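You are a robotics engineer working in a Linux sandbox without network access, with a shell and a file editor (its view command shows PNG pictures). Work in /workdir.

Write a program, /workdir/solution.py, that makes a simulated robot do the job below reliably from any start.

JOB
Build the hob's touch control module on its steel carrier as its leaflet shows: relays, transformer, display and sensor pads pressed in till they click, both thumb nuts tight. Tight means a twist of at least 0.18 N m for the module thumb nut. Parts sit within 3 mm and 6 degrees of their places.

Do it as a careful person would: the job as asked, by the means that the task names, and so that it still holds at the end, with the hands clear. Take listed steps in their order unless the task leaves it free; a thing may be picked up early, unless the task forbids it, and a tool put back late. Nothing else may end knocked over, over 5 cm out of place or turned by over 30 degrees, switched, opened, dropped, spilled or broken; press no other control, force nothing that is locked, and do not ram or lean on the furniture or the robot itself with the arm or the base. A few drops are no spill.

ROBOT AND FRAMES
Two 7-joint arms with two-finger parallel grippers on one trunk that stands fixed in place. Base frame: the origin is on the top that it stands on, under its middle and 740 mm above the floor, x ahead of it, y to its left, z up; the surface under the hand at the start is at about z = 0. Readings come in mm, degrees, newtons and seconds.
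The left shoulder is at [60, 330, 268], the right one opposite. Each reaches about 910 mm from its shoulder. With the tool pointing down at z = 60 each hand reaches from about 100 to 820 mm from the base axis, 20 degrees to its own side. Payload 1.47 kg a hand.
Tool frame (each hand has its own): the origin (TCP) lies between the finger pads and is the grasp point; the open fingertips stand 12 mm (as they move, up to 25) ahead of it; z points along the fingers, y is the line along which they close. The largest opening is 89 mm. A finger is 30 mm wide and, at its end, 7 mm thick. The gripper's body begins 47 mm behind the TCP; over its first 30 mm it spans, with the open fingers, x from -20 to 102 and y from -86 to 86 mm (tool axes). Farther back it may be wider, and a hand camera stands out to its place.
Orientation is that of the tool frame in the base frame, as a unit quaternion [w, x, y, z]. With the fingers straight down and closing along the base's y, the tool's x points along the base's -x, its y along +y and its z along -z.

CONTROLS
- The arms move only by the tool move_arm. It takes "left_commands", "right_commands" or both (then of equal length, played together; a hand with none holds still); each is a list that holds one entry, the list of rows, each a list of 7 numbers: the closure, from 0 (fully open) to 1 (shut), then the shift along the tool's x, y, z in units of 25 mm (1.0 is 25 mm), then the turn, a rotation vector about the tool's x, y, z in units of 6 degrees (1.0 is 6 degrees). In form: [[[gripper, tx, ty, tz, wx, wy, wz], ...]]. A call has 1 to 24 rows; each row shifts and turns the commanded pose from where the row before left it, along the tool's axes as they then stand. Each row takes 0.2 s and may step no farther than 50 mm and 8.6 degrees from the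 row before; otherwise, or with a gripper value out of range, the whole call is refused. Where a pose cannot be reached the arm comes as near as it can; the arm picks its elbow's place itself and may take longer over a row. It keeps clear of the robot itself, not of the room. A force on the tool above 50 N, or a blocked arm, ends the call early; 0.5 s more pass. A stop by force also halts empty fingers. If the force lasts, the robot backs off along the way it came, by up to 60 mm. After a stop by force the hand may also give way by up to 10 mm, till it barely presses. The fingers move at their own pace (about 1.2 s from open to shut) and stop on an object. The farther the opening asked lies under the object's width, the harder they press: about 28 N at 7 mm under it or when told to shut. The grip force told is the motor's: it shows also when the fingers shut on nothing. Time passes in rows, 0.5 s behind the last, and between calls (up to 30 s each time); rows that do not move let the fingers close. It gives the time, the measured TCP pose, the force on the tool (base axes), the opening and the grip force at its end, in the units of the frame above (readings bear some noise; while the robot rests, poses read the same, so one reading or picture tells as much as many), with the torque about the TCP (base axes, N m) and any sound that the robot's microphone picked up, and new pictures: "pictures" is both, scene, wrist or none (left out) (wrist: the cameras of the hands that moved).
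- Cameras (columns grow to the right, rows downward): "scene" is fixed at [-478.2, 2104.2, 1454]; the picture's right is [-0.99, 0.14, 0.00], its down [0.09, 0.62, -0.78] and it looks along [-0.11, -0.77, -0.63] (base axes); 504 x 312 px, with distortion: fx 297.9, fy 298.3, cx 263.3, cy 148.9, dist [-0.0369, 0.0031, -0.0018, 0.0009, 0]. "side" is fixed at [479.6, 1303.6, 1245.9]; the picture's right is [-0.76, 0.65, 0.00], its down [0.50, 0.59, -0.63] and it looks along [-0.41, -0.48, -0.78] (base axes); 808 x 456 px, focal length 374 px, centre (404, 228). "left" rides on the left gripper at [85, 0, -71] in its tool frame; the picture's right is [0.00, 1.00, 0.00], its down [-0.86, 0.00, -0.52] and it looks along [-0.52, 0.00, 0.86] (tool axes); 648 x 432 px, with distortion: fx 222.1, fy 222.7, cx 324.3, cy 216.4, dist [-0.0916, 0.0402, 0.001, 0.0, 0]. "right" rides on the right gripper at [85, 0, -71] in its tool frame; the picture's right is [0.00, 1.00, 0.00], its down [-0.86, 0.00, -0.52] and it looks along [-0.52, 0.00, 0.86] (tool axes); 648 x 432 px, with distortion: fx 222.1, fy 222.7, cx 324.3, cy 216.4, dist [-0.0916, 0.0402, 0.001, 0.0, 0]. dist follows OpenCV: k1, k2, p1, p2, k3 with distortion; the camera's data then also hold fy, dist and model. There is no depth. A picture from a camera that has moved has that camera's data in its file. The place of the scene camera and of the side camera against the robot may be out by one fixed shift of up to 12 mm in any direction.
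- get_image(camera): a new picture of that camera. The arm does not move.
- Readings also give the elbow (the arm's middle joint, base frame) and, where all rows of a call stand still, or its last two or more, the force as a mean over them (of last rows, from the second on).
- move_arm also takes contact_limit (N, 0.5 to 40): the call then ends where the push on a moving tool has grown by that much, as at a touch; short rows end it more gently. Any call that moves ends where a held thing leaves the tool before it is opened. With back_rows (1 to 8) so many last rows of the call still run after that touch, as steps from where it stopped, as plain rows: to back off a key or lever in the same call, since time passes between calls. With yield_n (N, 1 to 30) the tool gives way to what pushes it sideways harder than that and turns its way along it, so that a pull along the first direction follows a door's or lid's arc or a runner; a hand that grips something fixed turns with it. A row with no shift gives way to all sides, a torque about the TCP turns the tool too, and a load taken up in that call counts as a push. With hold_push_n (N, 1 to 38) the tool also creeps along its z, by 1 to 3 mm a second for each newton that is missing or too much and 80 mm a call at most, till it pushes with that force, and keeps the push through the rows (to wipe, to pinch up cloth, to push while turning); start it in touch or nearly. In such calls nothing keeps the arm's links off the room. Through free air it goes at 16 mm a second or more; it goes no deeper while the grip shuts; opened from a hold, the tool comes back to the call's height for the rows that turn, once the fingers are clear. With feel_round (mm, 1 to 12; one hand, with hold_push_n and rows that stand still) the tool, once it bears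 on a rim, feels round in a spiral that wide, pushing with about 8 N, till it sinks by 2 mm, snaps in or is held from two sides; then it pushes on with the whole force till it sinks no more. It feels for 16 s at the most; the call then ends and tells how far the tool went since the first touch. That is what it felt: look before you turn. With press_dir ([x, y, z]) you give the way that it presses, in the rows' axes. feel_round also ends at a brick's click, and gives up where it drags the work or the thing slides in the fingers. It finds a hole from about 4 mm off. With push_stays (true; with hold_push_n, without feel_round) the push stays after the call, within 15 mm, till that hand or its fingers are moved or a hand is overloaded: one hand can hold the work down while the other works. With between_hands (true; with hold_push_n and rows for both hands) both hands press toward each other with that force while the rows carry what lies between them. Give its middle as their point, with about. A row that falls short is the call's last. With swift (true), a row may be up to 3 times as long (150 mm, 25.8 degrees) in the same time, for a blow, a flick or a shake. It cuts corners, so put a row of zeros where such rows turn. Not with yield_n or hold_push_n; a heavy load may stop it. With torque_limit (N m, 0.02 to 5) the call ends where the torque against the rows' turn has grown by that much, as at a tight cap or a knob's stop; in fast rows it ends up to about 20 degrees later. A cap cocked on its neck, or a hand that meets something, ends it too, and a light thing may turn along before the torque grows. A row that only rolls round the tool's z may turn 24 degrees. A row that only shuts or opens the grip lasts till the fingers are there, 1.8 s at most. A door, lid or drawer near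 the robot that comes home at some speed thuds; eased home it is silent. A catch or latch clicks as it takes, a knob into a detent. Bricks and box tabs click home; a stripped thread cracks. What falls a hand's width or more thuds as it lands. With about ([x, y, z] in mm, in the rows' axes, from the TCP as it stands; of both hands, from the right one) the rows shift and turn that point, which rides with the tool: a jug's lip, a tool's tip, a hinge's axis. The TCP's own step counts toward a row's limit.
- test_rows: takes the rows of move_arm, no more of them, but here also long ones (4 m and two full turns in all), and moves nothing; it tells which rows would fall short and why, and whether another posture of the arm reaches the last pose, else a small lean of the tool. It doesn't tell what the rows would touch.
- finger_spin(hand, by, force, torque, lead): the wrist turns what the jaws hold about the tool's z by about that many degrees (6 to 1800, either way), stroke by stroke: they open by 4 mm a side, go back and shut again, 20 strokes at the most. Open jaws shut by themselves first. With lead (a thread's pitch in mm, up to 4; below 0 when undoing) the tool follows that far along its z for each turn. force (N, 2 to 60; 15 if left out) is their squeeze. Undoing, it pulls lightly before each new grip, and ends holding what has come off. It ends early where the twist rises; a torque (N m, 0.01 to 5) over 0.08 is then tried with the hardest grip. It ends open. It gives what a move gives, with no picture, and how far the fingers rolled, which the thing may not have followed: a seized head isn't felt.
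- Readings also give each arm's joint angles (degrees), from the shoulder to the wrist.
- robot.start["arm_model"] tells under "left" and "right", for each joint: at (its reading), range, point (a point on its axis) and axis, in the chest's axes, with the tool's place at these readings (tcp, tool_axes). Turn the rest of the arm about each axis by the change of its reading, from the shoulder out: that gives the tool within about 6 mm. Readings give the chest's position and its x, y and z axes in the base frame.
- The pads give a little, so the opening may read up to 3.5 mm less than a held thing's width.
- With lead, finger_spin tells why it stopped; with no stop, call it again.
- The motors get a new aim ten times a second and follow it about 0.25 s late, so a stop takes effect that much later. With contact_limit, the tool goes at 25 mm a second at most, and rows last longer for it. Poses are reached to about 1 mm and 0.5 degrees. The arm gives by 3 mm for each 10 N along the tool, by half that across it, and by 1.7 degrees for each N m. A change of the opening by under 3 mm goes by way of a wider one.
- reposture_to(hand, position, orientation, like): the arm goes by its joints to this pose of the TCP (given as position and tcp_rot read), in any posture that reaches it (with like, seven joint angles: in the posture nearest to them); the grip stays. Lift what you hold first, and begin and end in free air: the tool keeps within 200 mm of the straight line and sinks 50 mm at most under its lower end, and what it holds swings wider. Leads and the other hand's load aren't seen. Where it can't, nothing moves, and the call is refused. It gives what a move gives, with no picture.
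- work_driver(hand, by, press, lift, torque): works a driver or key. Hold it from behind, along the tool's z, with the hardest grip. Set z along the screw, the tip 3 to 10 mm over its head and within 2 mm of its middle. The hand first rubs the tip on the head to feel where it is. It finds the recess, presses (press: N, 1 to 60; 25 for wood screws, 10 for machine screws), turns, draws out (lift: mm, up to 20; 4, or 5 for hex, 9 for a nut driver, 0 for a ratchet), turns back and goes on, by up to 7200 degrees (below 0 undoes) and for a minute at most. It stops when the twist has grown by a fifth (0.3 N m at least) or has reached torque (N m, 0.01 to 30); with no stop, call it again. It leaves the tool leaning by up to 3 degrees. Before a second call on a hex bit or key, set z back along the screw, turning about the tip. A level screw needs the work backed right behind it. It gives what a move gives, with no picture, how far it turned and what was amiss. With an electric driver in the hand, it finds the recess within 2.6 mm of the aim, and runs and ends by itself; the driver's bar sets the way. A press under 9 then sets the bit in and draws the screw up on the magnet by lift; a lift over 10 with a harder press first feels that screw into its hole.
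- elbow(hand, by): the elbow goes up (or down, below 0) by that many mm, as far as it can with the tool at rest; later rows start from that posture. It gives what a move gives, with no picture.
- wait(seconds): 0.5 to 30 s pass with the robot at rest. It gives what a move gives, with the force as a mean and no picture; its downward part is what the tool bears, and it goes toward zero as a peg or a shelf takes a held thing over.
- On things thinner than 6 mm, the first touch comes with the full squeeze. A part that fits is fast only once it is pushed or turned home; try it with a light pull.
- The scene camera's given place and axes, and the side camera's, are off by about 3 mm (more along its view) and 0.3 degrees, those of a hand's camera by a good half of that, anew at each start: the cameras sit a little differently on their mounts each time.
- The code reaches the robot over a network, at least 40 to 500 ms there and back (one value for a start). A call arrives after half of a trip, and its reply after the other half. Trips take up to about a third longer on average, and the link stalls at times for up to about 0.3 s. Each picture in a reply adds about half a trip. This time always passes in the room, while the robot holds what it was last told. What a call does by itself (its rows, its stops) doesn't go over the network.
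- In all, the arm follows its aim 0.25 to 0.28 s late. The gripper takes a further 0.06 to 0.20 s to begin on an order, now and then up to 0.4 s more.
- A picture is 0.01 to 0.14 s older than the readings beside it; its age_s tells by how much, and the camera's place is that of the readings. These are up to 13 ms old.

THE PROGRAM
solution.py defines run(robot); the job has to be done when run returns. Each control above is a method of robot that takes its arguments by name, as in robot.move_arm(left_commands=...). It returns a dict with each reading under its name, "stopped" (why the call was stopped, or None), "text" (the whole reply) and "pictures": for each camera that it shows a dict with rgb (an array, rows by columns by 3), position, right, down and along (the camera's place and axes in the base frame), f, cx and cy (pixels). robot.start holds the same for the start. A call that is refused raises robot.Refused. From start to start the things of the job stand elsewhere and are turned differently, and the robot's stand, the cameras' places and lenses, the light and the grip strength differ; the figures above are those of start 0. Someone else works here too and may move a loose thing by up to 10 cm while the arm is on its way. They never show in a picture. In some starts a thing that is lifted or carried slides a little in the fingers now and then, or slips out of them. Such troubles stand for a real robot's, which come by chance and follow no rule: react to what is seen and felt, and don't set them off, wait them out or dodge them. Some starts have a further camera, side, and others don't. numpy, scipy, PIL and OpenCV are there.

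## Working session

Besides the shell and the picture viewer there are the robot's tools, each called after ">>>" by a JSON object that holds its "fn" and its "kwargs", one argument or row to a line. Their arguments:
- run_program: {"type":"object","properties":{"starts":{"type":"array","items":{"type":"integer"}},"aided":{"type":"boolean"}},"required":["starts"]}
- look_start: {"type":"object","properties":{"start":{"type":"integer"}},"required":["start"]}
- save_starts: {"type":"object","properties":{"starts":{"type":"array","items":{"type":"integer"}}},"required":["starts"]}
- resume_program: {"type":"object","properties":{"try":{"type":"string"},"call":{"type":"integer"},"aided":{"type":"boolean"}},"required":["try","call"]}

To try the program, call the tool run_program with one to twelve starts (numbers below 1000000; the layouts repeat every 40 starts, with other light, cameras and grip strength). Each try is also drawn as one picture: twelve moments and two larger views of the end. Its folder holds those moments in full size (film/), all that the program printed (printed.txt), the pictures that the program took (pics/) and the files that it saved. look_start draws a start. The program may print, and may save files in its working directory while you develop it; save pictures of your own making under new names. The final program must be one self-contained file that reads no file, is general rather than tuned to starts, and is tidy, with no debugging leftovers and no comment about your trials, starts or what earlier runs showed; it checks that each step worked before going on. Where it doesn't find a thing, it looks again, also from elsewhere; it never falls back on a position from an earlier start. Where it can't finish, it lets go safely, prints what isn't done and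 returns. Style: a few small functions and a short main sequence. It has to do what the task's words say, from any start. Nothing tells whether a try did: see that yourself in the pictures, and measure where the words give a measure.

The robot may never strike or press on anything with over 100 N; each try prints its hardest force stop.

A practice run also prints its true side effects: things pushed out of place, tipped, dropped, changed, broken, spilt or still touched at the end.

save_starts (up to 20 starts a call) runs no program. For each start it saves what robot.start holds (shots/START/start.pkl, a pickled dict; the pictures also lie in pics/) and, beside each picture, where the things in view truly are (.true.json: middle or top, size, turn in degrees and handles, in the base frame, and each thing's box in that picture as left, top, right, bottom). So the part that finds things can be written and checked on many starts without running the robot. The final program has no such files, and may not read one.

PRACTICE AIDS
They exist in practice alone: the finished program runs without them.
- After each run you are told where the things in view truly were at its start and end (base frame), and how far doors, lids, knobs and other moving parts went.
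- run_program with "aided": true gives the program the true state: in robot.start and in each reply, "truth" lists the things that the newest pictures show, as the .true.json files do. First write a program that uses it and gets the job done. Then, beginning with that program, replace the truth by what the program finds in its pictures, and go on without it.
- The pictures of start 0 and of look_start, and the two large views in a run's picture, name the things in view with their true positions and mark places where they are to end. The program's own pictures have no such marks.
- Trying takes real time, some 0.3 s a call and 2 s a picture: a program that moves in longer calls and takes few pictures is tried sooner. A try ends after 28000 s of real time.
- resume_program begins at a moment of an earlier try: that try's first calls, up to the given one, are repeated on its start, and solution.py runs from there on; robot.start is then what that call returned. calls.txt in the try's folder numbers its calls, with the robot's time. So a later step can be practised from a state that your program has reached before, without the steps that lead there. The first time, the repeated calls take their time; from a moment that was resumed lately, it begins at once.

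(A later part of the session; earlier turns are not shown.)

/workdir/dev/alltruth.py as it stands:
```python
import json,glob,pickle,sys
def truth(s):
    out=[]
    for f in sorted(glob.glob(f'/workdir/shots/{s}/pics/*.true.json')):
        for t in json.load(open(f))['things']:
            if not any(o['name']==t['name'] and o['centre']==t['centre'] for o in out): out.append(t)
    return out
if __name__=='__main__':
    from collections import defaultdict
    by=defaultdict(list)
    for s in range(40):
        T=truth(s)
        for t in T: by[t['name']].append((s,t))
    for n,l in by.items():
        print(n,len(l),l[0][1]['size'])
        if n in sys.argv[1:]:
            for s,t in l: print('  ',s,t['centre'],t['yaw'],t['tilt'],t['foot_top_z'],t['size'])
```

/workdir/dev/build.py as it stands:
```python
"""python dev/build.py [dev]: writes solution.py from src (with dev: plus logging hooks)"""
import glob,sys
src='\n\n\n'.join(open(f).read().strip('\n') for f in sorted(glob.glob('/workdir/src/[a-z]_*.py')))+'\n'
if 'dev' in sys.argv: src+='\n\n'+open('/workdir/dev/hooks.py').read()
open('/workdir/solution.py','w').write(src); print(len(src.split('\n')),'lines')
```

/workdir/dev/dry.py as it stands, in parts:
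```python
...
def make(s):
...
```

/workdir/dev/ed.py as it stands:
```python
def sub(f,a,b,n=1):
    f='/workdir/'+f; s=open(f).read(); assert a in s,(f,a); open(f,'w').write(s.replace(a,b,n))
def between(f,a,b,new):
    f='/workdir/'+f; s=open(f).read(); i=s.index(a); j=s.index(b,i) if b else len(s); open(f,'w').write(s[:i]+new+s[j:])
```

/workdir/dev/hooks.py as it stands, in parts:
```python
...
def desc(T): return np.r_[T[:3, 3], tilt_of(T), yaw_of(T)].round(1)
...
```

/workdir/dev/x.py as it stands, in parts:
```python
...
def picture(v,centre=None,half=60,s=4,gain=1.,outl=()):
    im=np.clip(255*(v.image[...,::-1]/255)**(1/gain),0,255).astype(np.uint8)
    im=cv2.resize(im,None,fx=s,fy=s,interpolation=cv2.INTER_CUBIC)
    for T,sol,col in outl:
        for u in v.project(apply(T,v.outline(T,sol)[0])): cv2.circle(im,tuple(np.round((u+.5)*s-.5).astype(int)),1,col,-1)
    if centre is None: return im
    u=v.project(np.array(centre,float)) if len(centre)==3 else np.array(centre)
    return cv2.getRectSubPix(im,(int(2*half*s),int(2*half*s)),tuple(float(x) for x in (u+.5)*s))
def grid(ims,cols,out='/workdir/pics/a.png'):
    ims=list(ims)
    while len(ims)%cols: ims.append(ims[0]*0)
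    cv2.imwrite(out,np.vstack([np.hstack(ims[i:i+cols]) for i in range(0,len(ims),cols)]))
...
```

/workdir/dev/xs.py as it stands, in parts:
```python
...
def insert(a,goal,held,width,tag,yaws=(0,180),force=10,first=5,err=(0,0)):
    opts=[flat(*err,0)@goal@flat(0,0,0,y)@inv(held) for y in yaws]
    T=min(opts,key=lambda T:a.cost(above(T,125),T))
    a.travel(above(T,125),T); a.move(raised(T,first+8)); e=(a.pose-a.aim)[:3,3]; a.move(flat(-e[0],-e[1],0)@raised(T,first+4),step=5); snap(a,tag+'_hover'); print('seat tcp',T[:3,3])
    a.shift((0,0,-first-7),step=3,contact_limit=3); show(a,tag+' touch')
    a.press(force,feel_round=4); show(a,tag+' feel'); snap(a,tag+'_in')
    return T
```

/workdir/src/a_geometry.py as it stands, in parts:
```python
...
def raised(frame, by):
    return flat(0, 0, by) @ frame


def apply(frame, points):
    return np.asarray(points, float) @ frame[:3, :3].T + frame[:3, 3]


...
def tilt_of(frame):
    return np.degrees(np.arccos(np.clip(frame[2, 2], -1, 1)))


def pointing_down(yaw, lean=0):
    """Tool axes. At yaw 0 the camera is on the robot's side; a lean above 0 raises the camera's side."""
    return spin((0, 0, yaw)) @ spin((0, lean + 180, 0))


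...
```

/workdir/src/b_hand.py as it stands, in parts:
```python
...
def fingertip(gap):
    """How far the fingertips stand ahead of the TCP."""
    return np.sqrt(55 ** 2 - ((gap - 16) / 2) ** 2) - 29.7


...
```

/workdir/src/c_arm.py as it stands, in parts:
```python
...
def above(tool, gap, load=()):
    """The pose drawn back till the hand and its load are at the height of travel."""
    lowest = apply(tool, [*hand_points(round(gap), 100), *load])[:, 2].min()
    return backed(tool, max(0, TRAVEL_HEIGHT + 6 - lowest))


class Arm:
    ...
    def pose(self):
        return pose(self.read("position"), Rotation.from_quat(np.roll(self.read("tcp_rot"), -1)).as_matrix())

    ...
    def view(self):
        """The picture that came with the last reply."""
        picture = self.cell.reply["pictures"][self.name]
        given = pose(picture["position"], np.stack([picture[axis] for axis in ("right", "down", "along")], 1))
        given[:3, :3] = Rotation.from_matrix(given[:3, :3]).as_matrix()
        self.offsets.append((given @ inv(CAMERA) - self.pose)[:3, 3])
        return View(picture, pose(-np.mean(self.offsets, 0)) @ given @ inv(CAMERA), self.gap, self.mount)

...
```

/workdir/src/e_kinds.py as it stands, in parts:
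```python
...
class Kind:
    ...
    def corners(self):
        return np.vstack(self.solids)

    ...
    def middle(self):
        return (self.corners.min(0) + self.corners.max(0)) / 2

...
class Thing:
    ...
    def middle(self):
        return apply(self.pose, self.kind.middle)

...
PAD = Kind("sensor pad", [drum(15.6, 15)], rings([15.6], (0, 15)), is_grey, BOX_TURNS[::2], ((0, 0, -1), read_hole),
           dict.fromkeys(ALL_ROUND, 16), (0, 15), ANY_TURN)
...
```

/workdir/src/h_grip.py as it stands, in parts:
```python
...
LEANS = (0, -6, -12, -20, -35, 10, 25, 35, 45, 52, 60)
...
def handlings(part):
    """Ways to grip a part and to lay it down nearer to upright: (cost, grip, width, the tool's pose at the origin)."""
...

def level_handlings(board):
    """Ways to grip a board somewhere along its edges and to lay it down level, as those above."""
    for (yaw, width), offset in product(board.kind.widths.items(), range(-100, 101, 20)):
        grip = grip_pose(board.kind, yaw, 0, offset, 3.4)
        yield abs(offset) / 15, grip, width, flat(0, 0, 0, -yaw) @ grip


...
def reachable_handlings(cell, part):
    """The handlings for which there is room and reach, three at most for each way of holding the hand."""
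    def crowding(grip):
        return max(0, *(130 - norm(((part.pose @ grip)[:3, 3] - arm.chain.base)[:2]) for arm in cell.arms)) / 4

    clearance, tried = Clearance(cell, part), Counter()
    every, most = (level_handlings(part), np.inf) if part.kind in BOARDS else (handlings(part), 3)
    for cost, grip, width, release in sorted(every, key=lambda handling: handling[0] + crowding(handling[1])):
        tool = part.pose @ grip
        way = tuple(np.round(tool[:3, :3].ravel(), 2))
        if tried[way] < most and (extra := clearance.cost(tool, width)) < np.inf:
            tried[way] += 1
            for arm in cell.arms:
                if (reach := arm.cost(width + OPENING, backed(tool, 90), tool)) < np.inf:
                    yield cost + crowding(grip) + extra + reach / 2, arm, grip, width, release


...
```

```bash
cd /workdir; cat src/d_view.py
```

```text
# ---------------------------------------------------------------- pictures and outlines

WOOD, WIDE_SEARCH = (-.42, .03, -.7), (7, 4, 2.5, 1.5, 1.5)


@lru_cache
def mounted_camera(*mount):
    return CAMERA @ pose(mount[:3], spin(mount[3:]))


def opened(mask, size):
    kernel = np.ones((size, size), np.uint8)
    return cv2.dilate(cv2.erode(mask.astype(np.uint8), kernel), kernel, anchor=((size - 1) // 2,) * 2) > 0


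def is_wood(blue, green, light):
    return (-.4 < blue) & (blue < .17) & (np.abs(green) < .12)


def is_mat(blue, green, light):
    return (.62 < blue) & (blue < .92) & (np.abs(green) < .06)


def is_blue(blue, green, light):
    return (blue > .92) | (blue > .5) & (green < -.07)


def is_yellow(blue, green, light):
    return (blue < -.4) & (green > .15)


def is_grey(blue, green, light):
    return (blue < .7) & (green < .15)


def is_black(blue, green, light):
    return (np.abs(blue - .4) < .2) & (np.abs(green) < .12) & (light < -.4)


def is_brown(blue, green, light):
    return (blue < -.25) & (0.02 < green) & (green < .2)


def is_green(blue, green, light):
    return (blue > .35) & (green > .2)


def is_not_blue(blue, green, light):
    return blue < .8


def hidden(eye, frame, solids, points, grow):
    """Which points lie behind the boxes that bound the given solids."""
    eye = apply(inv(frame), eye)
    sight = apply(inv(frame), points) - eye + 1e-9
    behind = np.zeros(len(points), bool)
    for solid in solids:
        low, high = (solid.min(0) - grow - eye) / sight, (solid.max(0) + grow - eye) / sight
        enter, leave = np.minimum(low, high).max(1), np.maximum(low, high).min(1)
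        behind |= (enter < leave) & (enter < .998) & (leave > 0)
    return behind


class View:
    """A picture from a hand's camera. The mount, a correction of the camera's place, is shared with the arm."""

    def __init__(self, picture, tool, gap, mount):
        self.image, self.tool, self.gap, self.mount = picture["rgb"].astype(np.float32), tool, gap, mount
        self.matrix = np.array([[picture["f"], 0, picture["cx"] - .5], [0, picture["fy"], picture["cy"] - .5], [0, 0, 1]])
        self.distortion = np.array(picture["dist"], float)

    @cached_property
    def tones(self):
        """How much bluer, greener and lighter than the table's wood each pixel is, as logarithms."""
        colours = np.log(cv2.GaussianBlur(self.image, (0, 0), .6) + 4)
        white = np.median(colours[405:, 260:390], (0, 1))
        red, green, blue = np.moveaxis(colours - white, -1, 0)
        tones = np.stack([blue - red, green - (red + blue) / 2, (red + green + blue) / 3], -1)
        wood = tones[(np.abs(tones - WOOD) < (.22, .08, 1.2)).all(-1)]
        return tones - np.median(np.vstack([wood, [WOOD] * 500]), 0).astype(np.float32)

    @cached_property
    def foreground(self):
        """What is neither wood nor mat."""
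        return opened(~opened(self.where(is_wood), 3) & ~opened(self.where(is_mat), 3), 4)

    @cached_property
    def black(self):
        """What is far darker than its surroundings."""
        light = np.clip(128 + 40 * self.tones[..., 2], 0, 255).astype(np.uint8)
        return opened(light < cv2.medianBlur(light, 101) - 36.0, 5)

    @cached_property
    def ground(self):
        """Where each pixel's ray meets the table's plane."""
        rays = self.rays(np.stack(np.meshgrid(np.arange(1.5, 648, 4), np.arange(1.5, 432, 4)), -1)).reshape(108, 162, 3)
        return cv2.resize(self.eye + rays * self.eye[2] / np.maximum(-rays[..., 2:], 1e-3), (648, 432))

    @cached_property
    def clear(self):
        """Which pixels the gripper leaves free."""
        frame = np.zeros(self.image.shape[:2], bool)
        frame[2:372, 2:-2] = True
        return frame & ~self.covered(self.tool, [skin(solid, 12) for solid in finger_solids(self.gap)], 0)

    def where(self, test):
        return test(*np.moveaxis(self.tones, -1, 0))

    def covered(self, frame, solids, grow):
        """The pixels on which the solids show."""
        mask = np.zeros(self.image.shape[:2], np.uint8)
        for solid in solids:
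            cv2.fillConvexPoly(mask, cv2.convexHull(np.round(self.project(apply(frame, solid))).astype(np.int32)), 1)
        return cv2.dilate(mask, np.ones((2 * grow + 1,) * 2)) > 0

    def pick(self, image, points):
        """The image's values where the points show; zero outside it."""
        pixels = self.project(points).astype(np.float32)
        return cv2.remap(image.astype(np.float32), pixels[..., 0], pixels[..., 1], cv2.INTER_LINEAR)

    @property
    def camera(self):
        return self.tool @ mounted_camera(*self.mount)

    @property
    def eye(self):
        return self.camera[:3, 3]

    def project(self, points):
        seen = apply(inv(self.camera), points)
        xy = seen[..., :2] / np.maximum(seen[..., 2:], 1)
        r2 = np.minimum((xy ** 2).sum(-1, keepdims=True), 9)
        k1, k2, p1, p2, k3 = self.distortion
        xy = xy * (1 + r2 * (k1 + r2 * (k2 + r2 * k3)) + 2 * (xy @ [p2, p1])[..., None]) + r2 * [p2, p1]
        return xy * np.diag(self.matrix)[:2] + self.matrix[:2, 2]

    def rays(self, pixels):
        pixels = np.array(pixels, float).reshape(-1, 1, 2)
        xy = cv2.undistortPointsIter(pixels, self.matrix, self.distortion, None, None, (3, 40, 1e-6))[:, 0]
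        return np.c_[xy, np.ones(len(xy))] @ self.camera[:3, :3].T

    def sample(self, pixels, image=None):
        pixels = pixels.astype(np.float32)
        return cv2.remap(self.image if image is None else image, pixels[..., 0], pixels[..., 1],
                         cv2.INTER_CUBIC, borderMode=cv2.BORDER_REPLICATE)

    def shows(self, points):
        pixels = self.project(points)
        inside = (pixels > 4).all(1) & (pixels < (643, 372)).all(1)
        return inside & ~hidden(self.eye, self.tool, finger_solids(self.gap), points, 1.5)

    def outline(self, frame, solids, blockers=()):
        """Points along the visible outlines of the solids, in their frame, and the normals there in the picture."""
        rims = [solid[cv2.convexHull(self.project(apply(frame, solid)).astype(np.float32), returnPoints=False)[:, 0]]
                for solid in solids]
        starts, ways = np.vstack(rims), np.vstack([np.roll(rim, -1, 0) - rim for rim in rims])
        along = self.project(apply(frame, starts + ways)) - self.project(apply(frame, starts))
        lengths = norm(along, axis=1)
        counts = np.clip(lengths / 3, lengths > .8, 25).astype(int)
        sides = np.repeat(np.arange(len(counts)), counts)
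        shares = (np.arange(len(sides)) - (np.cumsum(counts) - counts)[sides] + .5) / counts[sides]
        points = starts[sides] + shares[:, None] * ways[sides]
        places, owners = apply(frame, points), np.repeat(np.arange(len(rims)), [len(rim) for rim in rims])[sides]
        seen = self.shows(places)
        for index, solid in enumerate(solids):
            if np.ptp(solid, axis=0).all():
                seen &= ~hidden(self.eye, frame, [solid], places, -.1) | (owners == index)
        for thing in blockers:
            seen &= ~hidden(self.eye, thing.pose, thing.solids, places, .5)
        return points[seen], (along[sides, ::-1] * (1, -1) / lengths[sides, None])[seen]

    def edges(self, pixels, normals, reach):
        """The nearest strong edge across each pixel, and whether there is one."""
        steps = np.arange(-reach - 1, reach + 1.01, .25)
        colours = self.sample(pixels[:, None] + steps[:, None] * normals[:, None])
        slopes, steps = norm(colours[:, 4:] - colours[:, :-4], axis=2), steps[3:-3]
        peaks = (slopes[:, 1:-1] >= slopes[:, :-2]) & (slopes[:, 1:-1] > slopes[:, 2:])
        best = np.argmax(peaks * slopes[:, 1:-1] * np.exp(-.5 * (steps / reach) ** 2), 1)
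        before, top, after = (slopes[np.arange(len(best)), best + k] for k in range(3))
        finer = np.clip((before - after) / np.minimum(2 * (before - 2 * top + after), -1e-6), -1, 1)
        return pixels + (steps[best] + finer / 4)[:, None] * normals, peaks.any(1) & (top > 5)


def fit(views, frame, solids, slack, reaches=(4, 2.5, 1.5, 1.5), axes=np.eye(3), blockers=(), calibrate=False):
    """Moves the solids' outlines onto the edges in the views. Gives the pose and the share of outline that fits.

    The slack says how far the pose may be off along and about the axes. With calibrate, the mount is fitted too.
    """
    mount, values = views[0].mount.copy(), np.zeros(12 if calibrate else 6)

    def moved(values):
        if calibrate:
            views[0].mount[:] = mount + values[6:] * (2, 2, 3, .25, .25, .25)
        change = values[:6] * slack
        return pose(frame[:3, 3] + axes @ change[:3], spin(axes @ change[3:]) @ frame[:3, :3])

    def misses(values):
        now = moved(values)
        return np.concatenate([((view.project(apply(now, points)) - edges) * normals).sum(1)
                               for view, points, edges, normals in matches])

    for reach in reaches:
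        now, matches, total = moved(values), [], 0
        for view in views:
            points, normals = view.outline(now, solids, blockers)
            if len(points):
                edges, found = view.edges(view.project(apply(now, points)), normals, reach)
                matches.append((view, points[found], edges[found], normals[found]))
                total += len(points)
        if total < 12:
            return moved(0 * values), 0.0
        errors, step = misses(values), 0 * values
        slopes = np.stack([(misses(values + .01 * unit) - errors) / .01 for unit in np.eye(len(values))])
        for _ in range(8):
            weighted = slopes / (1 + ((errors + step @ slopes) / (.2 * reach + .1)) ** 2)
            step = -np.linalg.solve(weighted @ slopes.T + np.eye(len(values)), weighted @ errors + values)
        values = values + step
    return moved(values), np.exp(-.5 * (misses(values) / .5) ** 2).sum() / total
```

```bash
cd /workdir/dev; cat > /tmp/t19.py <<'EOF'
import sys; sys.path.insert(0,'/workdir/dev')
from dry import *
c=make(19); print(c.room, desc(c.origin))
for t in truth(19): print(t['name'],t['centre'],t['tilt'],t['yaw'])
for p in c.parts:
    if p.kind is PAD: print(p.middle, tilt_of(p.pose), [(round(o[0]),o[1].name) for o in islice(reachable_handlings(c,p),5)])
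EOF
python /tmp/t19.py; export OMP_NUM_THREADS=1 OPENBLAS_NUM_THREADS=1; (nice -n 19 python dry.py 11 21 22 23 24 26 33 34 39 9 29 0 1 2 3 4 5 6 8 10 > /tmp/d1 2>&1 &) 
```

```text
Room(wall=np.float64(-483.0), front=np.float64(531.0)) [ 328.  155.    0.    0.    0. -177.]
module carrier [328.0, 155.0, 37.0] 0 -177.0
brown power board [305.0, 468.0, 28.0] 0 -84.0
green touch board [415.0, 480.0, 29.0] 0 -84.0
white spacer [492.0, 76.0, 15.0] 0 -83.0
white spacer [203.0, 42.0, 15.0] 0 -45.0
blue relay [359.0, 0.0, 10.0] 0 -86.0
blue relay [255.0, -355.0, 10.0] 0 104.0
blue relay [403.0, 6.0, 10.0] 0 141.0
small transformer [365.0, -246.0, 21.0] 0 105.0
digit display [356.0, -123.0, 16.0] 0 74.0
sensor pad [200.0, -99.0, 8.0] 93 101.0
sensor pad [480.0, -115.0, 8.0] 0 77.0
sensor pad [201.0, -354.0, 8.0] 0 -23.0
module thumb nut [316.0, -24.0, 9.0] 41 -1.0
kit board with a blue mat [334.0, -160.0, 11.0] 0 -90.0
leaflet [625.0, -267.0, 133.0] 0 -90.0
[200.   -99.     8.18] 92.99999999999999 []
[ 480.  -115.     7.5] 0.0 [(6, 'left'), (6, 'right'), (6, 'left'), (6, 'right'), (11, 'left')]
[ 201.  -354.     7.5] 0.0 [(6, 'left'), (6, 'left'), (7, 'left'), (7, 'left'), (6, 'left')]
```

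```bash
cd /workdir/dev; cat > /tmp/v19.py <<'EOF'
import sys; sys.path.insert(0,'/workdir/dev')
from dry import *
c=make(19)
grid([picture(a.view(),(200,-99,8),40,5) for a in c.arms],2)
print([t for t in truth(19) if t['tilt']==93])
EOF
python /tmp/v19.py
```

```text
[{'name': 'sensor pad', 'centre': [200.0, -99.0, 8.0], 'size': [16.0, 16.0, 15.0], 'yaw': 101.0, 'tilt': 93, 'foot_top_z': [-2.0, 18.0], 'box': [200, 0, 217, 19]}]
```

View /workdir/pics/a.png

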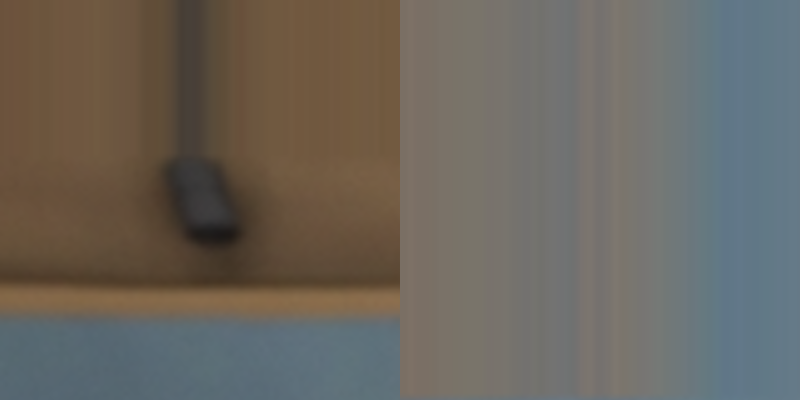

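```bash
cd /workdir/dev; python - <<'EOF'
from ed import *
f='src/h_grip.py'
sub(f,"def level_handlings(board):",'''def endwise_handlings(part):
    """Ways to grip a lying part by its two ends and to lay it down as it lay, as those above."""
    axis, length = part.pose[:3, 2], round(np.ptp(part.kind.corners[:, 2]))
    height = part.middle[2] - apply(part.pose, part.kind.corners)[:, 2].min()
    for side, lean, depth in product((-90, 90), LEANS[:7], (4, 1)) if abs(axis[2]) < .2 else ():
        tool = pose(turn=pointing_down(np.degrees(np.arctan2(axis[1], axis[0])) + side, lean)) @ pose((0, 0, depth - fingertip(length)))
        yield 35 + abs(lean) / 25 - depth, inv(part.pose) @ pose(part.middle) @ tool, length, raised(tool, height)


def level_handlings(board):''')
sub(f,"else (handlings(part), 3)","else ([*handlings(part), *endwise_handlings(part)], 3)")
EOF
python /tmp/t19.py | tail -3; cat cfg.json; cd ..; python dev/build.py dev
```

```text
[200.   -99.     8.18] 92.99999999999999 [(35, 'left'), (36, 'left'), (36, 'left'), (36, 'left'), (37, 'left')]
[ 480.  -115.     7.5] 0.0 [(6, 'left'), (6, 'right'), (6, 'left'), (6, 'right'), (11, 'left')]
[ 201.  -354.     7.5] 0.0 [(6, 'left'), (6, 'left'), (7, 'left'), (7, 'left'), (6, 'left')]
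{}
1702 lines
```

>>> {"fn": "run_program", "kwargs": {
  "starts": [4,6,7,9,10,11,29,12,15,17,19,20],
  "aided": true
}}

```text
start 4: the program ran to its end; ended at 1937 s after 973 calls; force stops 0; side effects: none; picture: runs/045_start4/film.png
truly, at the start (base frame, mm): module carrier middle [179.0, -165.0, 37.0], turned -90.0 degrees; brown power board middle [206.0, 171.0, 28.0], turned -104.0 degrees; green touch board middle [312.0, 145.0, 29.0], turned -104.0 degrees; white spacer middle [292.0, -234.0, 15.0], turned -147.0 degrees; white spacer middle [11.0, -415.0, 15.0], turned -111.0 degrees; blue relay middle [297.0, -555.0, 19.0], turned 140.0 degrees; blue relay middle [40.0, -534.0, 10.0], turned -73.0 degrees; blue relay middle [99.0, -532.0, 8.0], turned -175.0 degrees; blue relay middle [146.0, -476.0, 19.0], turned -78.0 degrees; small transformer middle [351.0, -294.0, 12.0], turned -178.0 degrees; digit display middle [311.0, -634.0, 7.0], turned 116.0 degrees; sensor pad middle [41.0, -629.0, 8.0], turned -49.0 degrees; sensor pad middle [377.0, -242.0, 8.0], turned 56.0 degrees; sensor pad middle [100.0, -657.0, 8.0], turned 80.0 degrees; module thumb nut middle [354.0, -195.0, 7.0], turned -100.0 degrees; leaflet middle [525.0, -140.0, 133.0], turned -90.0 degrees
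truly, at the end (base frame, mm): module carrier middle [177.0, -163.0, 37.0], turned -91.0 degrees; brown power board middle [178.0, -162.0, 28.0], turned -91.0 degrees; green touch board middle [178.0, -163.0, 62.0], turned -91.0 degrees; small transformer middle [178.0, -222.0, 39.0], turned -91.0 degrees; digit display middle [311.0, -634.0, 7.0], turned 116.0 degrees; sensor pad middle [41.0, -629.0, 8.0], turned -49.0 degrees; sensor pad middle [377.0, -242.0, 8.0], turned 56.0 degrees; module thumb nut middle [176.0, -267.0, 73.0], turned 37.0 degrees; module thumb nut middle [179.0, -59.0, 67.0], turned 58.0 degrees
Trying again: the relay did not stay where it was laid.
Trying again: a part has slipped out of the right hand.
Giving up: a thumb nut does not run down tight. Not fitted: thumb nut, display, sensor pad, sensor pad, sensor pad

start 6: the program ran to its end; ended at 1725 s after 800 calls; force stops 0; side effects: none; picture: runs/045_start6/film.png
truly, at the start (base frame, mm): module carrier middle [279.0, 135.0, 37.0], turned -90.0 degrees; brown power board middle [291.0, 508.0, 28.0], turned -110.0 degrees; green touch board middle [395.0, 470.0, 29.0], turned -110.0 degrees; white spacer middle [155.0, -57.0, 15.0], turned 138.0 degrees; white spacer middle [224.0, -350.0, 15.0], turned 90.0 degrees; blue relay middle [365.0, 98.0, 10.0], turned -18.0 degrees; blue relay middle [432.0, 119.0, 10.0], turned 125.0 degrees; small transformer middle [347.0, -182.0, 21.0], turned -60.0 degrees; digit display middle [166.0, 202.0, 7.0], turned 147.0 degrees; sensor pad middle [484.0, 175.0, 8.0], turned 80.0 degrees; sensor pad middle [384.0, 176.0, 8.0], turned 136.0 degrees; sensor pad middle [179.0, 57.0, 8.0], turned 59.0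 degrees; module thumb nut middle [450.0, -310.0, 7.0], turned 149.0 degrees; module thumb nut middle [444.0, 20.0, 7.0], turned 137.0 degrees; kit board with a blue mat middle [334.0, -160.0, 11.0], turned -90.0 degrees; leaflet middle [625.0, 160.0, 133.0], turned -90.0 degrees
truly, at the end (base frame, mm): module carrier middle [279.0, 135.0, 37.0], turned -90.0 degrees; brown power board middle [279.0, 136.0, 28.0], turned -90.0 degrees; green touch board middle [395.0, 470.0, 29.0], turned -110.0 degrees; white spacer middle [155.0, -57.0, 15.0], turned 138.0 degrees; white spacer middle [224.0, -350.0, 15.0], turned 90.0 degrees; blue relay middle [279.0, 151.0, 37.0], turned -90.0 degrees; blue relay middle [278.0, 181.0, 37.0], turned -89.0 degrees; blue relay middle [279.0, 121.0, 37.0], turned -90.0 degrees; small transformer middle [295.0, -190.0, 21.0], turned -135.0 degrees; digit display middle [166.0, 202.0, 7.0], turned 147.0 degrees; sensor pad middle [384.0, 176.0, 8.0], turned 136.0 degrees; sensor pad middle [179.0, 57.0, 8.0], turned 59.0 degrees; module thumb nut middle [450.0, -310.0, 7.0], turned 149.0 degrees; module thumb nut middle [444.0, 20.0, 7.0], turned 137.0 degrees
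Trying again: a part has slipped out of the left hand.
Giving up: no transformer is to be found. Not fitted: transformer, spacer, spacer, touch board, thumb nut, thumb nut, display, sensor pad, sensor pad, sensor pad

start 7: the program ran to its end; ended at 2085 s after 927 calls; force stops 0; side effects: none; picture: runs/045_start7/film.png
truly, at the start (base frame, mm): module carrier middle [175.0, 130.0, 37.0], turned -91.0 degrees; brown power board middle [208.0, 433.0, 28.0], turned -80.0 degrees; green touch board middle [316.0, 453.0, 29.0], turned -80.0 degrees; white spacer middle [211.0, -246.0, 24.0], turned -26.0 degrees; white spacer middle [300.0, -83.0, 24.0], turned -142.0 degrees; blue relay middle [186.0, -77.0, 19.0], turned -105.0 degrees; blue relay middle [381.0, -160.0, 10.0], turned 99.0 degrees; blue relay middle [340.0, 35.0, 10.0], turned 179.0 degrees; blue relay middle [273.0, 96.0, 10.0], turned 161.0 degrees; small transformer middle [248.0, -359.0, 12.0], turned 35.0 degrees; digit display middle [338.0, -227.0, 16.0], turned 30.0 degrees; sensor pad middle [251.0, 161.0, 8.0], turned -165.0 degrees; sensor pad middle [47.0, 131.0, 8.0], turned 7.0 degrees; sensor pad middle [381.0, 29.0, 8.0], turned -162.0 degrees; module thumb nut middle [255.0, -196.0, 16.0], turned 68.0 degrees; module thumb nut middle [394.0, -97.0, 7.0], turned -176.0 degrees
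truly, at the end (base frame, mm): module carrier middle [174.0, 130.0, 37.0], turned -91.0 degrees; brown power board middle [174.0, 130.0, 27.0], turned -91.0 degrees; green touch board middle [174.0, 129.0, 62.0], turned -92.0 degrees; white spacer middle [171.0, 26.0, 42.0], turned -67.0 degrees; white spacer middle [177.0, 234.0, 42.0], turned 51.0 degrees; blue relay middle [175.0, 205.0, 37.0], turned -92.0 degrees; blue relay middle [173.0, 115.0, 37.0], turned -92.0 degrees; blue relay middle [175.0, 175.0, 37.0], turned -91.0 degrees; blue relay middle [174.0, 145.0, 37.0], turned -93.0 degrees; small transformer middle [172.0, 70.0, 39.0], turned 88.0 degrees; digit display middle [174.0, 111.0, 67.0], turned 89.0 degrees; sensor pad middle [175.0, 164.0, 67.0], turned -82.0 degrees; sensor pad middle [172.0, 59.0, 67.0], turned 30.0 degrees; sensor pad middle [176.0, 199.0, 68.0], turned 117.0 degrees; module thumb nut middle [172.0, 26.0, 67.0], turned 98.0 degrees; module thumb nut middle [177.0, 234.0, 67.0], turned 52.0 degrees

start 9: the program ran to its end; ended at 2189 s after 1014 calls; force stops 0; side effects: none; picture: runs/045_start9/film.png
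truly, at the start (base frame, mm): module carrier middle [155.0, 200.0, 37.0], turned -180.0 degrees; brown power board middle [287.0, 441.0, 28.0], turned -81.0 degrees; green touch board middle [396.0, 459.0, 29.0], turned -81.0 degrees; white spacer middle [336.0, 124.0, 15.0], turned -91.0 degrees; white spacer middle [272.0, -95.0, 24.0], turned -97.0 degrees; blue relay middle [367.0, 179.0, 10.0], turned -108.0 degrees; blue relay middle [251.0, 92.0, 10.0], turned 14.0 degrees; blue relay middle [307.0, -123.0, 19.0], turned -37.0 degrees; blue relay middle [196.0, -190.0, 10.0], turned 1.0 degrees; small transformer middle [271.0, -184.0, 21.0], turned 173.0 degrees; digit display middle [431.0, 84.0, 7.0], turned 11.0 degrees; sensor pad middle [335.0, 57.0, 8.0], turned -169.0 degrees; sensor pad middle [335.0, -253.0, 17.0], turned -90.0 degrees; module thumb nut middle [244.0, 31.0, 7.0], turned 34.0 degrees; module thumb nut middle [261.0, -241.0, 16.0], turned -107.0 degrees; kit board with a blue mat middle [334.0, -160.0, 11.0], turned -90.0 degrees
truly, at the end (base frame, mm): module carrier middle [155.0, 200.0, 37.0], turned -180.0 degrees; brown power board middle [154.0, 200.0, 28.0], turned -180.0 degrees; green touch board middle [392.0, -138.0, 21.0], turned 135.0 degrees; white spacer middle [51.0, 200.0, 42.0], turned -96.0 degrees; white spacer middle [258.0, 201.0, 42.0], turned -98.0 degrees; blue relay middle [169.0, 200.0, 37.0], turned 180.0 degrees; blue relay middle [229.0, 200.0, 37.0], turned 179.0 degrees; blue relay middle [139.0, 199.0, 37.0], turned 180.0 degrees; blue relay middle [199.0, 200.0, 37.0], turned -180.0 degrees; small transformer middle [94.0, 199.0, 39.0], turned 180.0 degrees; digit display middle [431.0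, 84.0, 7.0], turned 11.0 degrees; sensor pad middle [335.0, 57.0, 8.0], turned -169.0 degrees; sensor pad middle [60.0, -71.0, 8.0], turned -162.0 degrees; sensor pad middle [335.0, -253.0, 17.0], turned -90.0 degrees; module thumb nut middle [244.0, 31.0, 7.0], turned 34.0 degrees; module thumb nut middle [261.0, -241.0, 16.0], turned -107.0 degrees
Trying again: a part has slipped out of the right hand.
Trying again: there is no way to grip the touch board.
Trying again: there is no way to grip the touch board.
Trying again: there is no way to grip the touch board.
Trying again: there is no way to grip the touch board.
Trying again: there is no way to grip the touch board.
Trying again: there is no way to grip the touch board.
Giving up: the touch board could not be fitted. Not fitted: touch board, thumb nut, thumb nut, display, sensor pad, sensor pad, sensor pad

start 10: the program ran to its end; ended at 2324 s after 1202 calls; force stops 0; side effects: none; picture: runs/045_start10/film.png
truly, at the start (base frame, mm): module carrier middle [214.0, 151.0, 37.0], turned -142.0 degrees; brown power board middle [287.0, 438.0, 28.0], turned -83.0 degrees; green touch board middle [396.0, 451.0, 29.0], turned -83.0 degrees; white spacer middle [240.0, -157.0, 24.0], turned -18.0 degrees; white spacer middle [190.0, -4.0, 15.0], turned 38.0 degrees; blue relay middle [181.0, -346.0, 10.0], turned -10.0 degrees; blue relay middle [476.0, -244.0, 10.0], turned -152.0 degrees; blue relay middle [423.0, -248.0, 19.0], turned 115.0 degrees; blue relay middle [230.0, -359.0, 10.0], turned 120.0 degrees; small transformer middle [470.0, 166.0, 12.0], turned -124.0 degrees; digit display middle [223.0, -47.0, 16.0], turned -10.0 degrees; sensor pad middle [421.0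, 90.0, 8.0], turned 35.0 degrees; sensor pad middle [431.0, -185.0, 17.0], turned -8.0 degrees; sensor pad middle [381.0, -250.0, 17.0], turned -148.0 degrees; module thumb nut middle [488.0, -52.0, 7.0], turned -103.0 degrees; module thumb nut middle [130.0, -148.0, 7.0], turned 83.0 degrees
truly, at the end (base frame, mm): module carrier middle [214.0, 151.0, 37.0], turned -142.0 degrees; brown power board middle [215.0, 151.0, 27.0], turned -142.0 degrees; green touch board middle [214.0, 151.0, 62.0], turned -142.0 degrees; blue relay middle [250.0, 179.0, 37.0], turned -142.0 degrees; blue relay middle [274.0, 197.0, 37.0], turned -142.0 degrees; blue relay middle [203.0, 142.0, 37.0], turned -142.0 degrees; small transformer middle [168.0, 114.0, 39.0], turned -142.0 degrees; digit display middle [200.0, 140.0, 67.0], turned -141.0 degrees; sensor pad middle [242.0, 173.0, 68.0], turned 48.0 degrees; sensor pad middle [159.0, 108.0, 68.0], turned 48.0 degrees; sensor pad middle [269.0, 195.0, 68.0], turned -26.0 degrees; module thumb nut middle [296.0, 215.0, 67.0], turned -121.0 degrees; module thumb nut middle [133.0, 86.0, 67.0], turned 124.0 degrees
Trying again: the sensor pad did not go in.
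Trying again: the sensor pad did not go in.

start 11: the program ran to its end; ended at 2254 s after 1194 calls; force stops 0; side effects: none; picture: runs/045_start11/film.png
truly, at the start (base frame, mm): module carrier middle [97.0, 152.0, 37.0], turned 18.0 degrees; brown power board middle [229.0, 430.0, 28.0], turned -100.0 degrees; green touch board middle [338.0, 412.0, 29.0], turned -100.0 degrees; white spacer middle [193.0, -161.0, 24.0], turned 2.0 degrees; white spacer middle [250.0, -367.0, 15.0], turned 138.0 degrees; blue relay middle [199.0, -391.0, 10.0], turned 69.0 degrees; blue relay middle [202.0, -38.0, 10.0], turned -130.0 degrees; small transformer middle [410.0, 94.0, 12.0], turned -119.0 degrees; digit display middle [331.0, -115.0, 16.0], turned -96.0 degrees; sensor pad middle [277.0, -250.0, 17.0], turned -137.0 degrees; sensor pad middle [332.0, -3.0, 8.0], turned -154.0 degrees; sensor pad middle [257.0, -180.0, 17.0], turned -119.0 degrees; module thumb nut middle [250.0, -65.0, 7.0], turned 49.0 degrees; leaflet middle [575.0, -317.0, 133.0], turned -90.0 degrees; leaflet middle [575.0, 110.0, 133.0], turned -90.0 degrees; kit board with a blue mat middle [284.0, -210.0, 11.0], turned -90.0 degrees
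truly, at the end (base frame, mm): module carrier middle [97.0, 152.0, 37.0], turned 17.0 degrees; brown power board middle [96.0, 153.0, 28.0], turned 17.0 degrees; green touch board middle [96.0, 153.0, 62.0], turned 17.0 degrees; digit display middle [331.0, -115.0, 16.0], turned -96.0 degrees; sensor pad middle [277.0, -250.0, 17.0], turned -137.0 degrees; sensor pad middle [257.0, -180.0, 17.0], turned -119.0 degrees; module thumb nut middle [178.0, 201.0, 67.0], turned -111.0 degrees
Trying again: the power board is no longer where it was.
Giving up: a thumb nut does not run down tight. Not fitted: thumb nut, display, sensor pad, sensor pad, sensor pad

start 29: the program ran to its end; ended at 2909 s after 1276 calls; force stops 0; side effects: none; picture: runs/045_start29/film.png
truly, at the start (base frame, mm): module carrier middle [153.0, 201.0, 37.0], turned 6.0 degrees; brown power board middle [306.0, 492.0, 28.0], turned -101.0 degrees; green touch board middle [414.0, 471.0, 29.0], turned -101.0 degrees; white spacer middle [255.0, 52.0, 15.0], turned 121.0 degrees; white spacer middle [422.0, -237.0, 24.0], turned 32.0 degrees; blue relay middle [491.0, -66.0, 10.0], turned -51.0 degrees; blue relay middle [473.0, -265.0, 8.0], turned -159.0 degrees; blue relay middle [414.0, 34.0, 10.0], turned 48.0 degrees; blue relay middle [336.0, 151.0, 10.0], turned -133.0 degrees; small transformer middle [286.0, -371.0, 12.0], turned 115.0 degrees; digit display middle [370.0, -125.0, 16.0], turned -173.0 degrees; sensor pad middle [497.0, 156.0, 8.0], turned 73.0 degrees; sensor pad middle [402.0, -193.0, 17.0], turned 45.0 degrees; sensor pad middle [184.0, 28.0, 8.0], turned 55.0 degrees; kit board with a blue mat middle [334.0, -160.0, 11.0],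 turned -90.0 degrees; leaflet middle [625.0, -267.0, 133.0], turned -90.0 degrees
truly, at the end (base frame, mm): module carrier middle [154.0, 199.0, 37.0], turned 5.0 degrees; brown power board middle [155.0, 198.0, 27.0], turned 5.0 degrees; green touch board middle [154.0, 200.0, 62.0], turned 5.0 degrees; digit display middle [171.0, 201.0, 67.0], turned -175.0 degrees; sensor pad middle [84.0, 194.0, 68.0], turned 83.0 degrees; sensor pad middle [223.0, 206.0, 68.0], turned 46.0 degrees; module thumb nut middle [258.0, 208.0, 67.0], turned -85.0 degrees; module thumb nut middle [50.0, 190.0, 67.0], turned -132.0 degrees
Trying again: a part has slipped out of the left hand.

start 12: the program ran to its end; ended at 3075 s after 1270 calls; force stops 0; side effects: none; picture: runs/045_start12/film.png
truly, at the start (base frame, mm): module carrier middle [279.0, 135.0, 37.0], turned -90.0 degrees; brown power board middle [301.0, 471.0, 28.0], turned -93.0 degrees; green touch board middle [410.0, 465.0, 29.0], turned -93.0 degrees; white spacer middle [338.0, -110.0, 24.0], turned -42.0 degrees; white spacer middle [192.0, -153.0, 7.0], turned -101.0 degrees; blue relay middle [386.0, 89.0, 10.0], turned -80.0 degrees; blue relay middle [366.0, 149.0, 10.0], turned -93.0 degrees; blue relay middle [121.0, -102.0, 10.0], turned 146.0 degrees; blue relay middle [230.0, -114.0, 19.0], turned -117.0 degrees; small transformer middle [79.0, -183.0, 12.0], turned -77.0 degrees; digit display middle [128.0, 120.0, 7.0], turned 126.0 degrees; sensor pad middle [233.0, -219.0, 17.0], turned -122.0 degrees; sensor pad middle [414.0, -238.0, 17.0], turned 178.0 degrees; sensor pad middle [338.0, -308.0, 8.0], turned -39.0 degrees; module thumb nut middle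 [245.0, -330.0, 7.0], turned 19.0 degrees; module thumb nut middle [480.0, -158.0, 7.0], turned -23.0 degrees
truly, at the end (base frame, mm): module carrier middle [278.0, 135.0, 37.0], turned -90.0 degrees; brown power board middle [278.0, 134.0, 27.0], turned -90.0 degrees; green touch board middle [279.0, 134.0, 62.0], turned -91.0 degrees; small transformer middle [277.0, 74.0, 39.0], turned 89.0 degrees; digit display middle [278.0, 116.0, 67.0], turned 88.0 degrees; sensor pad middle [279.0, 169.0, 68.0], turned -57.0 degrees; sensor pad middle [278.0, 64.0, 68.0], turned -53.0 degrees; sensor pad middle [279.0, 204.0, 68.0], turned 150.0 degrees; module thumb nut middle [278.0, 31.0, 67.0], turned 25.0 degrees; module thumb nut middle [279.0, 239.0, 67.0], turned -26.0 degrees
Trying again: the sensor pad did not go in.
Trying again: the sensor pad did not go in.

start 15: the program ran to its end; ended at 2528 s after 1249 calls; force stops 0; side effects: none; picture: runs/045_start15/film.png
truly, at the start (base frame, mm): module carrier middle [304.0, 213.0, 37.0], turned 13.0 degrees; brown power board middle [300.0, 491.0, 28.0], turned -98.0 degrees; green touch board middle [409.0, 475.0, 29.0], turned -98.0 degrees; white spacer middle [477.0, 156.0, 15.0], turned 84.0 degrees; white spacer middle [367.0, -21.0, 7.0], turned -4.0 degrees; blue relay middle [466.0, 107.0, 10.0], turned -76.0 degrees; blue relay middle [258.0, -331.0, 10.0], turned 50.0 degrees; blue relay middle [75.0, -72.0, 10.0], turned 42.0 degrees; blue relay middle [415.0, -105.0, 19.0], turned 81.0 degrees; small transformer middle [359.0, -342.0, 12.0], turned 155.0 degrees; digit display middle [449.0, -249.0, 16.0], turned 116.0 degrees; sensor pad middle [206.0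, -214.0, 8.0], turned 79.0 degrees; sensor pad middle [328.0, -264.0, 17.0], turned -178.0 degrees; module thumb nut middle [436.0, -185.0, 16.0], turned -79.0 degrees; module thumb nut middle [88.0, 125.0, 7.0], turned -157.0 degrees; leaflet middle [625.0, 160.0, 133.0], turned -90.0 degrees
truly, at the end (base frame, mm): module carrier middle [304.0, 212.0, 37.0], turned 13.0 degrees; brown power board middle [304.0, 211.0, 27.0], turned 12.0 degrees; green touch board middle [304.0, 211.0, 62.0], turned 12.0 degrees; white spacer middle [203.0, 189.0, 42.0], turned 94.0 degrees; blue relay middle [230.0, 195.0, 37.0], turned 12.0 degrees; blue relay middle [289.0, 208.0, 37.0], turned 12.0 degrees; blue relay middle [260.0, 202.0, 37.0], turned 12.0 degrees; blue relay middle [318.0, 214.0, 37.0], turned 13.0 degrees; digit display middle [322.0, 215.0, 67.0], turned -167.0 degrees; sensor pad middle [236.0, 196.0, 67.0], turned 74.0 degrees; sensor pad middle [373.0, 226.0, 68.0], turned -91.0 degrees; sensor pad middle [270.0, 204.0, 68.0], turned -154.0 degrees; module thumb nut middle [405.0, 235.0, 67.0], turned -31.0 degrees; module thumb nut middle [202.0, 189.0, 67.0], turned 145.0 degrees
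Trying again: the seat of the relay is out of reach.

start 17: the program ran to its end; ended at 2809 s after 1313 calls; force stops 0; side effects: none; picture: runs/045_start17/film.png
truly, at the start (base frame, mm): module carrier middle [367.0, 93.0, 37.0], turned 81.0 degrees; brown power board middle [292.0, 428.0, 28.0], turned -84.0 degrees; green touch board middle [401.0, 439.0, 29.0], turned -84.0 degrees; white spacer middle [472.0, -162.0, 7.0], turned -86.0 degrees; white spacer middle [475.0, 13.0, 15.0], turned 4.0 degrees; blue relay middle [188.0, -40.0, 10.0], turned 148.0 degrees; blue relay middle [258.0, 134.0, 10.0], turned 115.0 degrees; blue relay middle [384.0, -296.0, 19.0], turned 179.0 degrees; blue relay middle [116.0, -226.0, 10.0], turned -107.0 degrees; small transformer middle [492.0, -220.0, 12.0], turned -115.0 degrees; digit display middle [470.0, -72.0, 7.0], turned -16.0 degrees; sensor pad middle [198.0, 22.0, 8.0], turned 29.0 degrees; sensor pad middle [496.0, 100.0, 8.0], turned -157.0 degrees; sensor pad middle [309.0, -77.0, 8.0], turned 67.0 degrees; module thumb nut middle [391.0, -232.0, 16.0], turned -116.0 degrees; module thumb nut middle [257.0, -61.0, 7.0], turned 73.0 degrees
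truly, at the end (base frame, mm): module carrier middle [367.0, 93.0, 37.0], turned 81.0 degrees; brown power board middle [368.0, 92.0, 27.0], turned 81.0 degrees; green touch board middle [367.0, 92.0, 62.0], turned 81.0 degrees; white spacer middle [351.0, -9.0, 42.0], turned -136.0 degrees; white spacer middle [383.0, 195.0, 42.0], turned -91.0 degrees; blue relay middle [370.0, 107.0, 37.0], turned 82.0 degrees; blue relay middle [365.0, 77.0, 37.0], turned 81.0 degrees; blue relay middle [356.0, 18.0, 37.0], turned 79.0 degrees; small transformer middle [377.0, 151.0, 39.0], turned -98.0 degrees; digit display middle [370.0, 110.0, 67.0], turned 82.0 degrees; sensor pad middle [362.0, 57.0, 68.0], turned -120.0 degrees; module thumb nut middle [383.0, 196.0, 67.0], turned -56.0 degrees; module thumb nut middle [351.0, -10.0, 67.0], turned 135.0 degrees
Trying again: the power board did not go in.
Trying again: a part has slipped out of the left hand.
Trying again: a part has slipped out of the right hand.
Trying again: the sensor pad did not go in.

start 19: the program ran to its end; ended at 2644 s after 1262 calls; force stops 0; side effects: none; picture: runs/045_start19/film.png
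truly, at the start (base frame, mm): module carrier middle [328.0, 155.0, 37.0], turned -177.0 degrees; brown power board middle [305.0, 468.0, 28.0], turned -84.0 degrees; green touch board middle [415.0, 480.0, 29.0], turned -84.0 degrees; white spacer middle [492.0, 76.0, 15.0], turned -83.0 degrees; white spacer middle [203.0, 42.0, 15.0], turned -45.0 degrees; blue relay middle [359.0, 0.0, 10.0], turned -86.0 degrees; blue relay middle [255.0, -355.0, 10.0], turned 104.0 degrees; blue relay middle [403.0, 6.0, 10.0], turned 141.0 degrees; small transformer middle [365.0, -246.0, 21.0], turned 105.0 degrees; digit display middle [356.0, -123.0, 16.0], turned 74.0 degrees; sensor pad middle [200.0, -99.0, 8.0], turned 101.0 degrees; sensor pad middle [480.0, -115.0, 8.0], turned 77.0 degrees; sensor pad middle [201.0, -354.0, 8.0], turned -23.0 degrees; module thumb nut middle [316.0, -24.0, 9.0], turned -1.0 degrees; kit board with a blue mat middle [334.0, -160.0, 11.0], turned -90.0 degrees; leaflet middle [625.0, -267.0, 133.0], turned -90.0 degrees
truly, at the end (base frame, mm): module carrier middle [328.0, 154.0, 37.0], turned -177.0 degrees; brown power board middle [328.0, 154.0, 27.0], turned -177.0 degrees; green touch board middle [327.0, 154.0, 62.0], turned -177.0 degrees; digit display middle [309.0, 153.0, 67.0], turned -177.0 degrees; sensor pad middle [362.0, 156.0, 68.0], turned -140.0 degrees; sensor pad middle [257.0, 150.0, 68.0], turned -96.0 degrees; module thumb nut middle [432.0, 160.0, 67.0], turned -147.0 degrees; module thumb nut middle [224.0, 149.0, 67.0], turned 105.0 degrees
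Trying again: the fingers met something at the relay.
Trying again: the sensor pad did not go in.

start 20: the program ran to its end; ended at 4253 s after 2216 calls; force stops 0; side effects: none; picture: runs/045_start20/film.png
truly, at the start (base frame, mm): module carrier middle [276.0, 125.0, 37.0], turned -92.0 degrees; brown power board middle [277.0, 457.0, 28.0], turned -75.0 degrees; green touch board middle [383.0, 484.0, 29.0], turned -75.0 degrees; white spacer middle [267.0, -231.0, 24.0], turned -150.0 degrees; white spacer middle [443.0, -313.0, 15.0], turned -37.0 degrees; blue relay middle [467.0, 27.0, 10.0], turned -136.0 degrees; blue relay middle [396.0, 152.0, 10.0], turned 94.0 degrees; blue relay middle [341.0, -58.0, 19.0], turned -83.0 degrees; blue relay middle [408.0, -226.0, 19.0], turned -74.0 degrees; small transformer middle [475.0, 195.0, 12.0], turned -130.0 degrees; digit display middle [486.0, -98.0, 7.0], turned 53.0 degrees; sensor pad middle [336.0, -198.0, 17.0], turned -104.0 degrees; sensor pad middle [382.0, 84.0, 8.0], turned 163.0 degrees; sensor pad middle [407.0, -84.0, 17.0], turned -38.0 degrees; module thumb nut middle [401.0, 1.0, 7.0], turned 102.0 degrees; module thumb nut middle [155.0, -261.0, 7.0], turned 54.0 degrees
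truly, at the end (base frame, mm): module carrier middle [276.0, 125.0, 37.0], turned -92.0 degrees; brown power board middle [276.0, 124.0, 27.0], turned -92.0 degrees; green touch board middle [276.0, 124.0, 62.0], turned -92.0 degrees; small transformer middle [274.0, 64.0, 39.0], turned -92.0 degrees; digit display middle [275.0, 106.0, 67.0], turned 87.0 degrees; sensor pad middle [273.0, 54.0, 68.0], turned 34.0 degrees; sensor pad middle [277.0, 159.0, 68.0], turned 50.0 degrees; module thumb nut middle [272.0, 21.0, 67.0], turned 130.0 degrees
Trying again: the relay did not go in.
Trying again: the module is not where it was.
Trying again: the module is not where it was.
Trying again: a part has slipped out of the left hand.
Trying again: the module is not where it was.
Trying again: a part has slipped out of the left hand.
Trying again: the sensor pad did not go in.
Trying again: the sensor pad did not go in.
```

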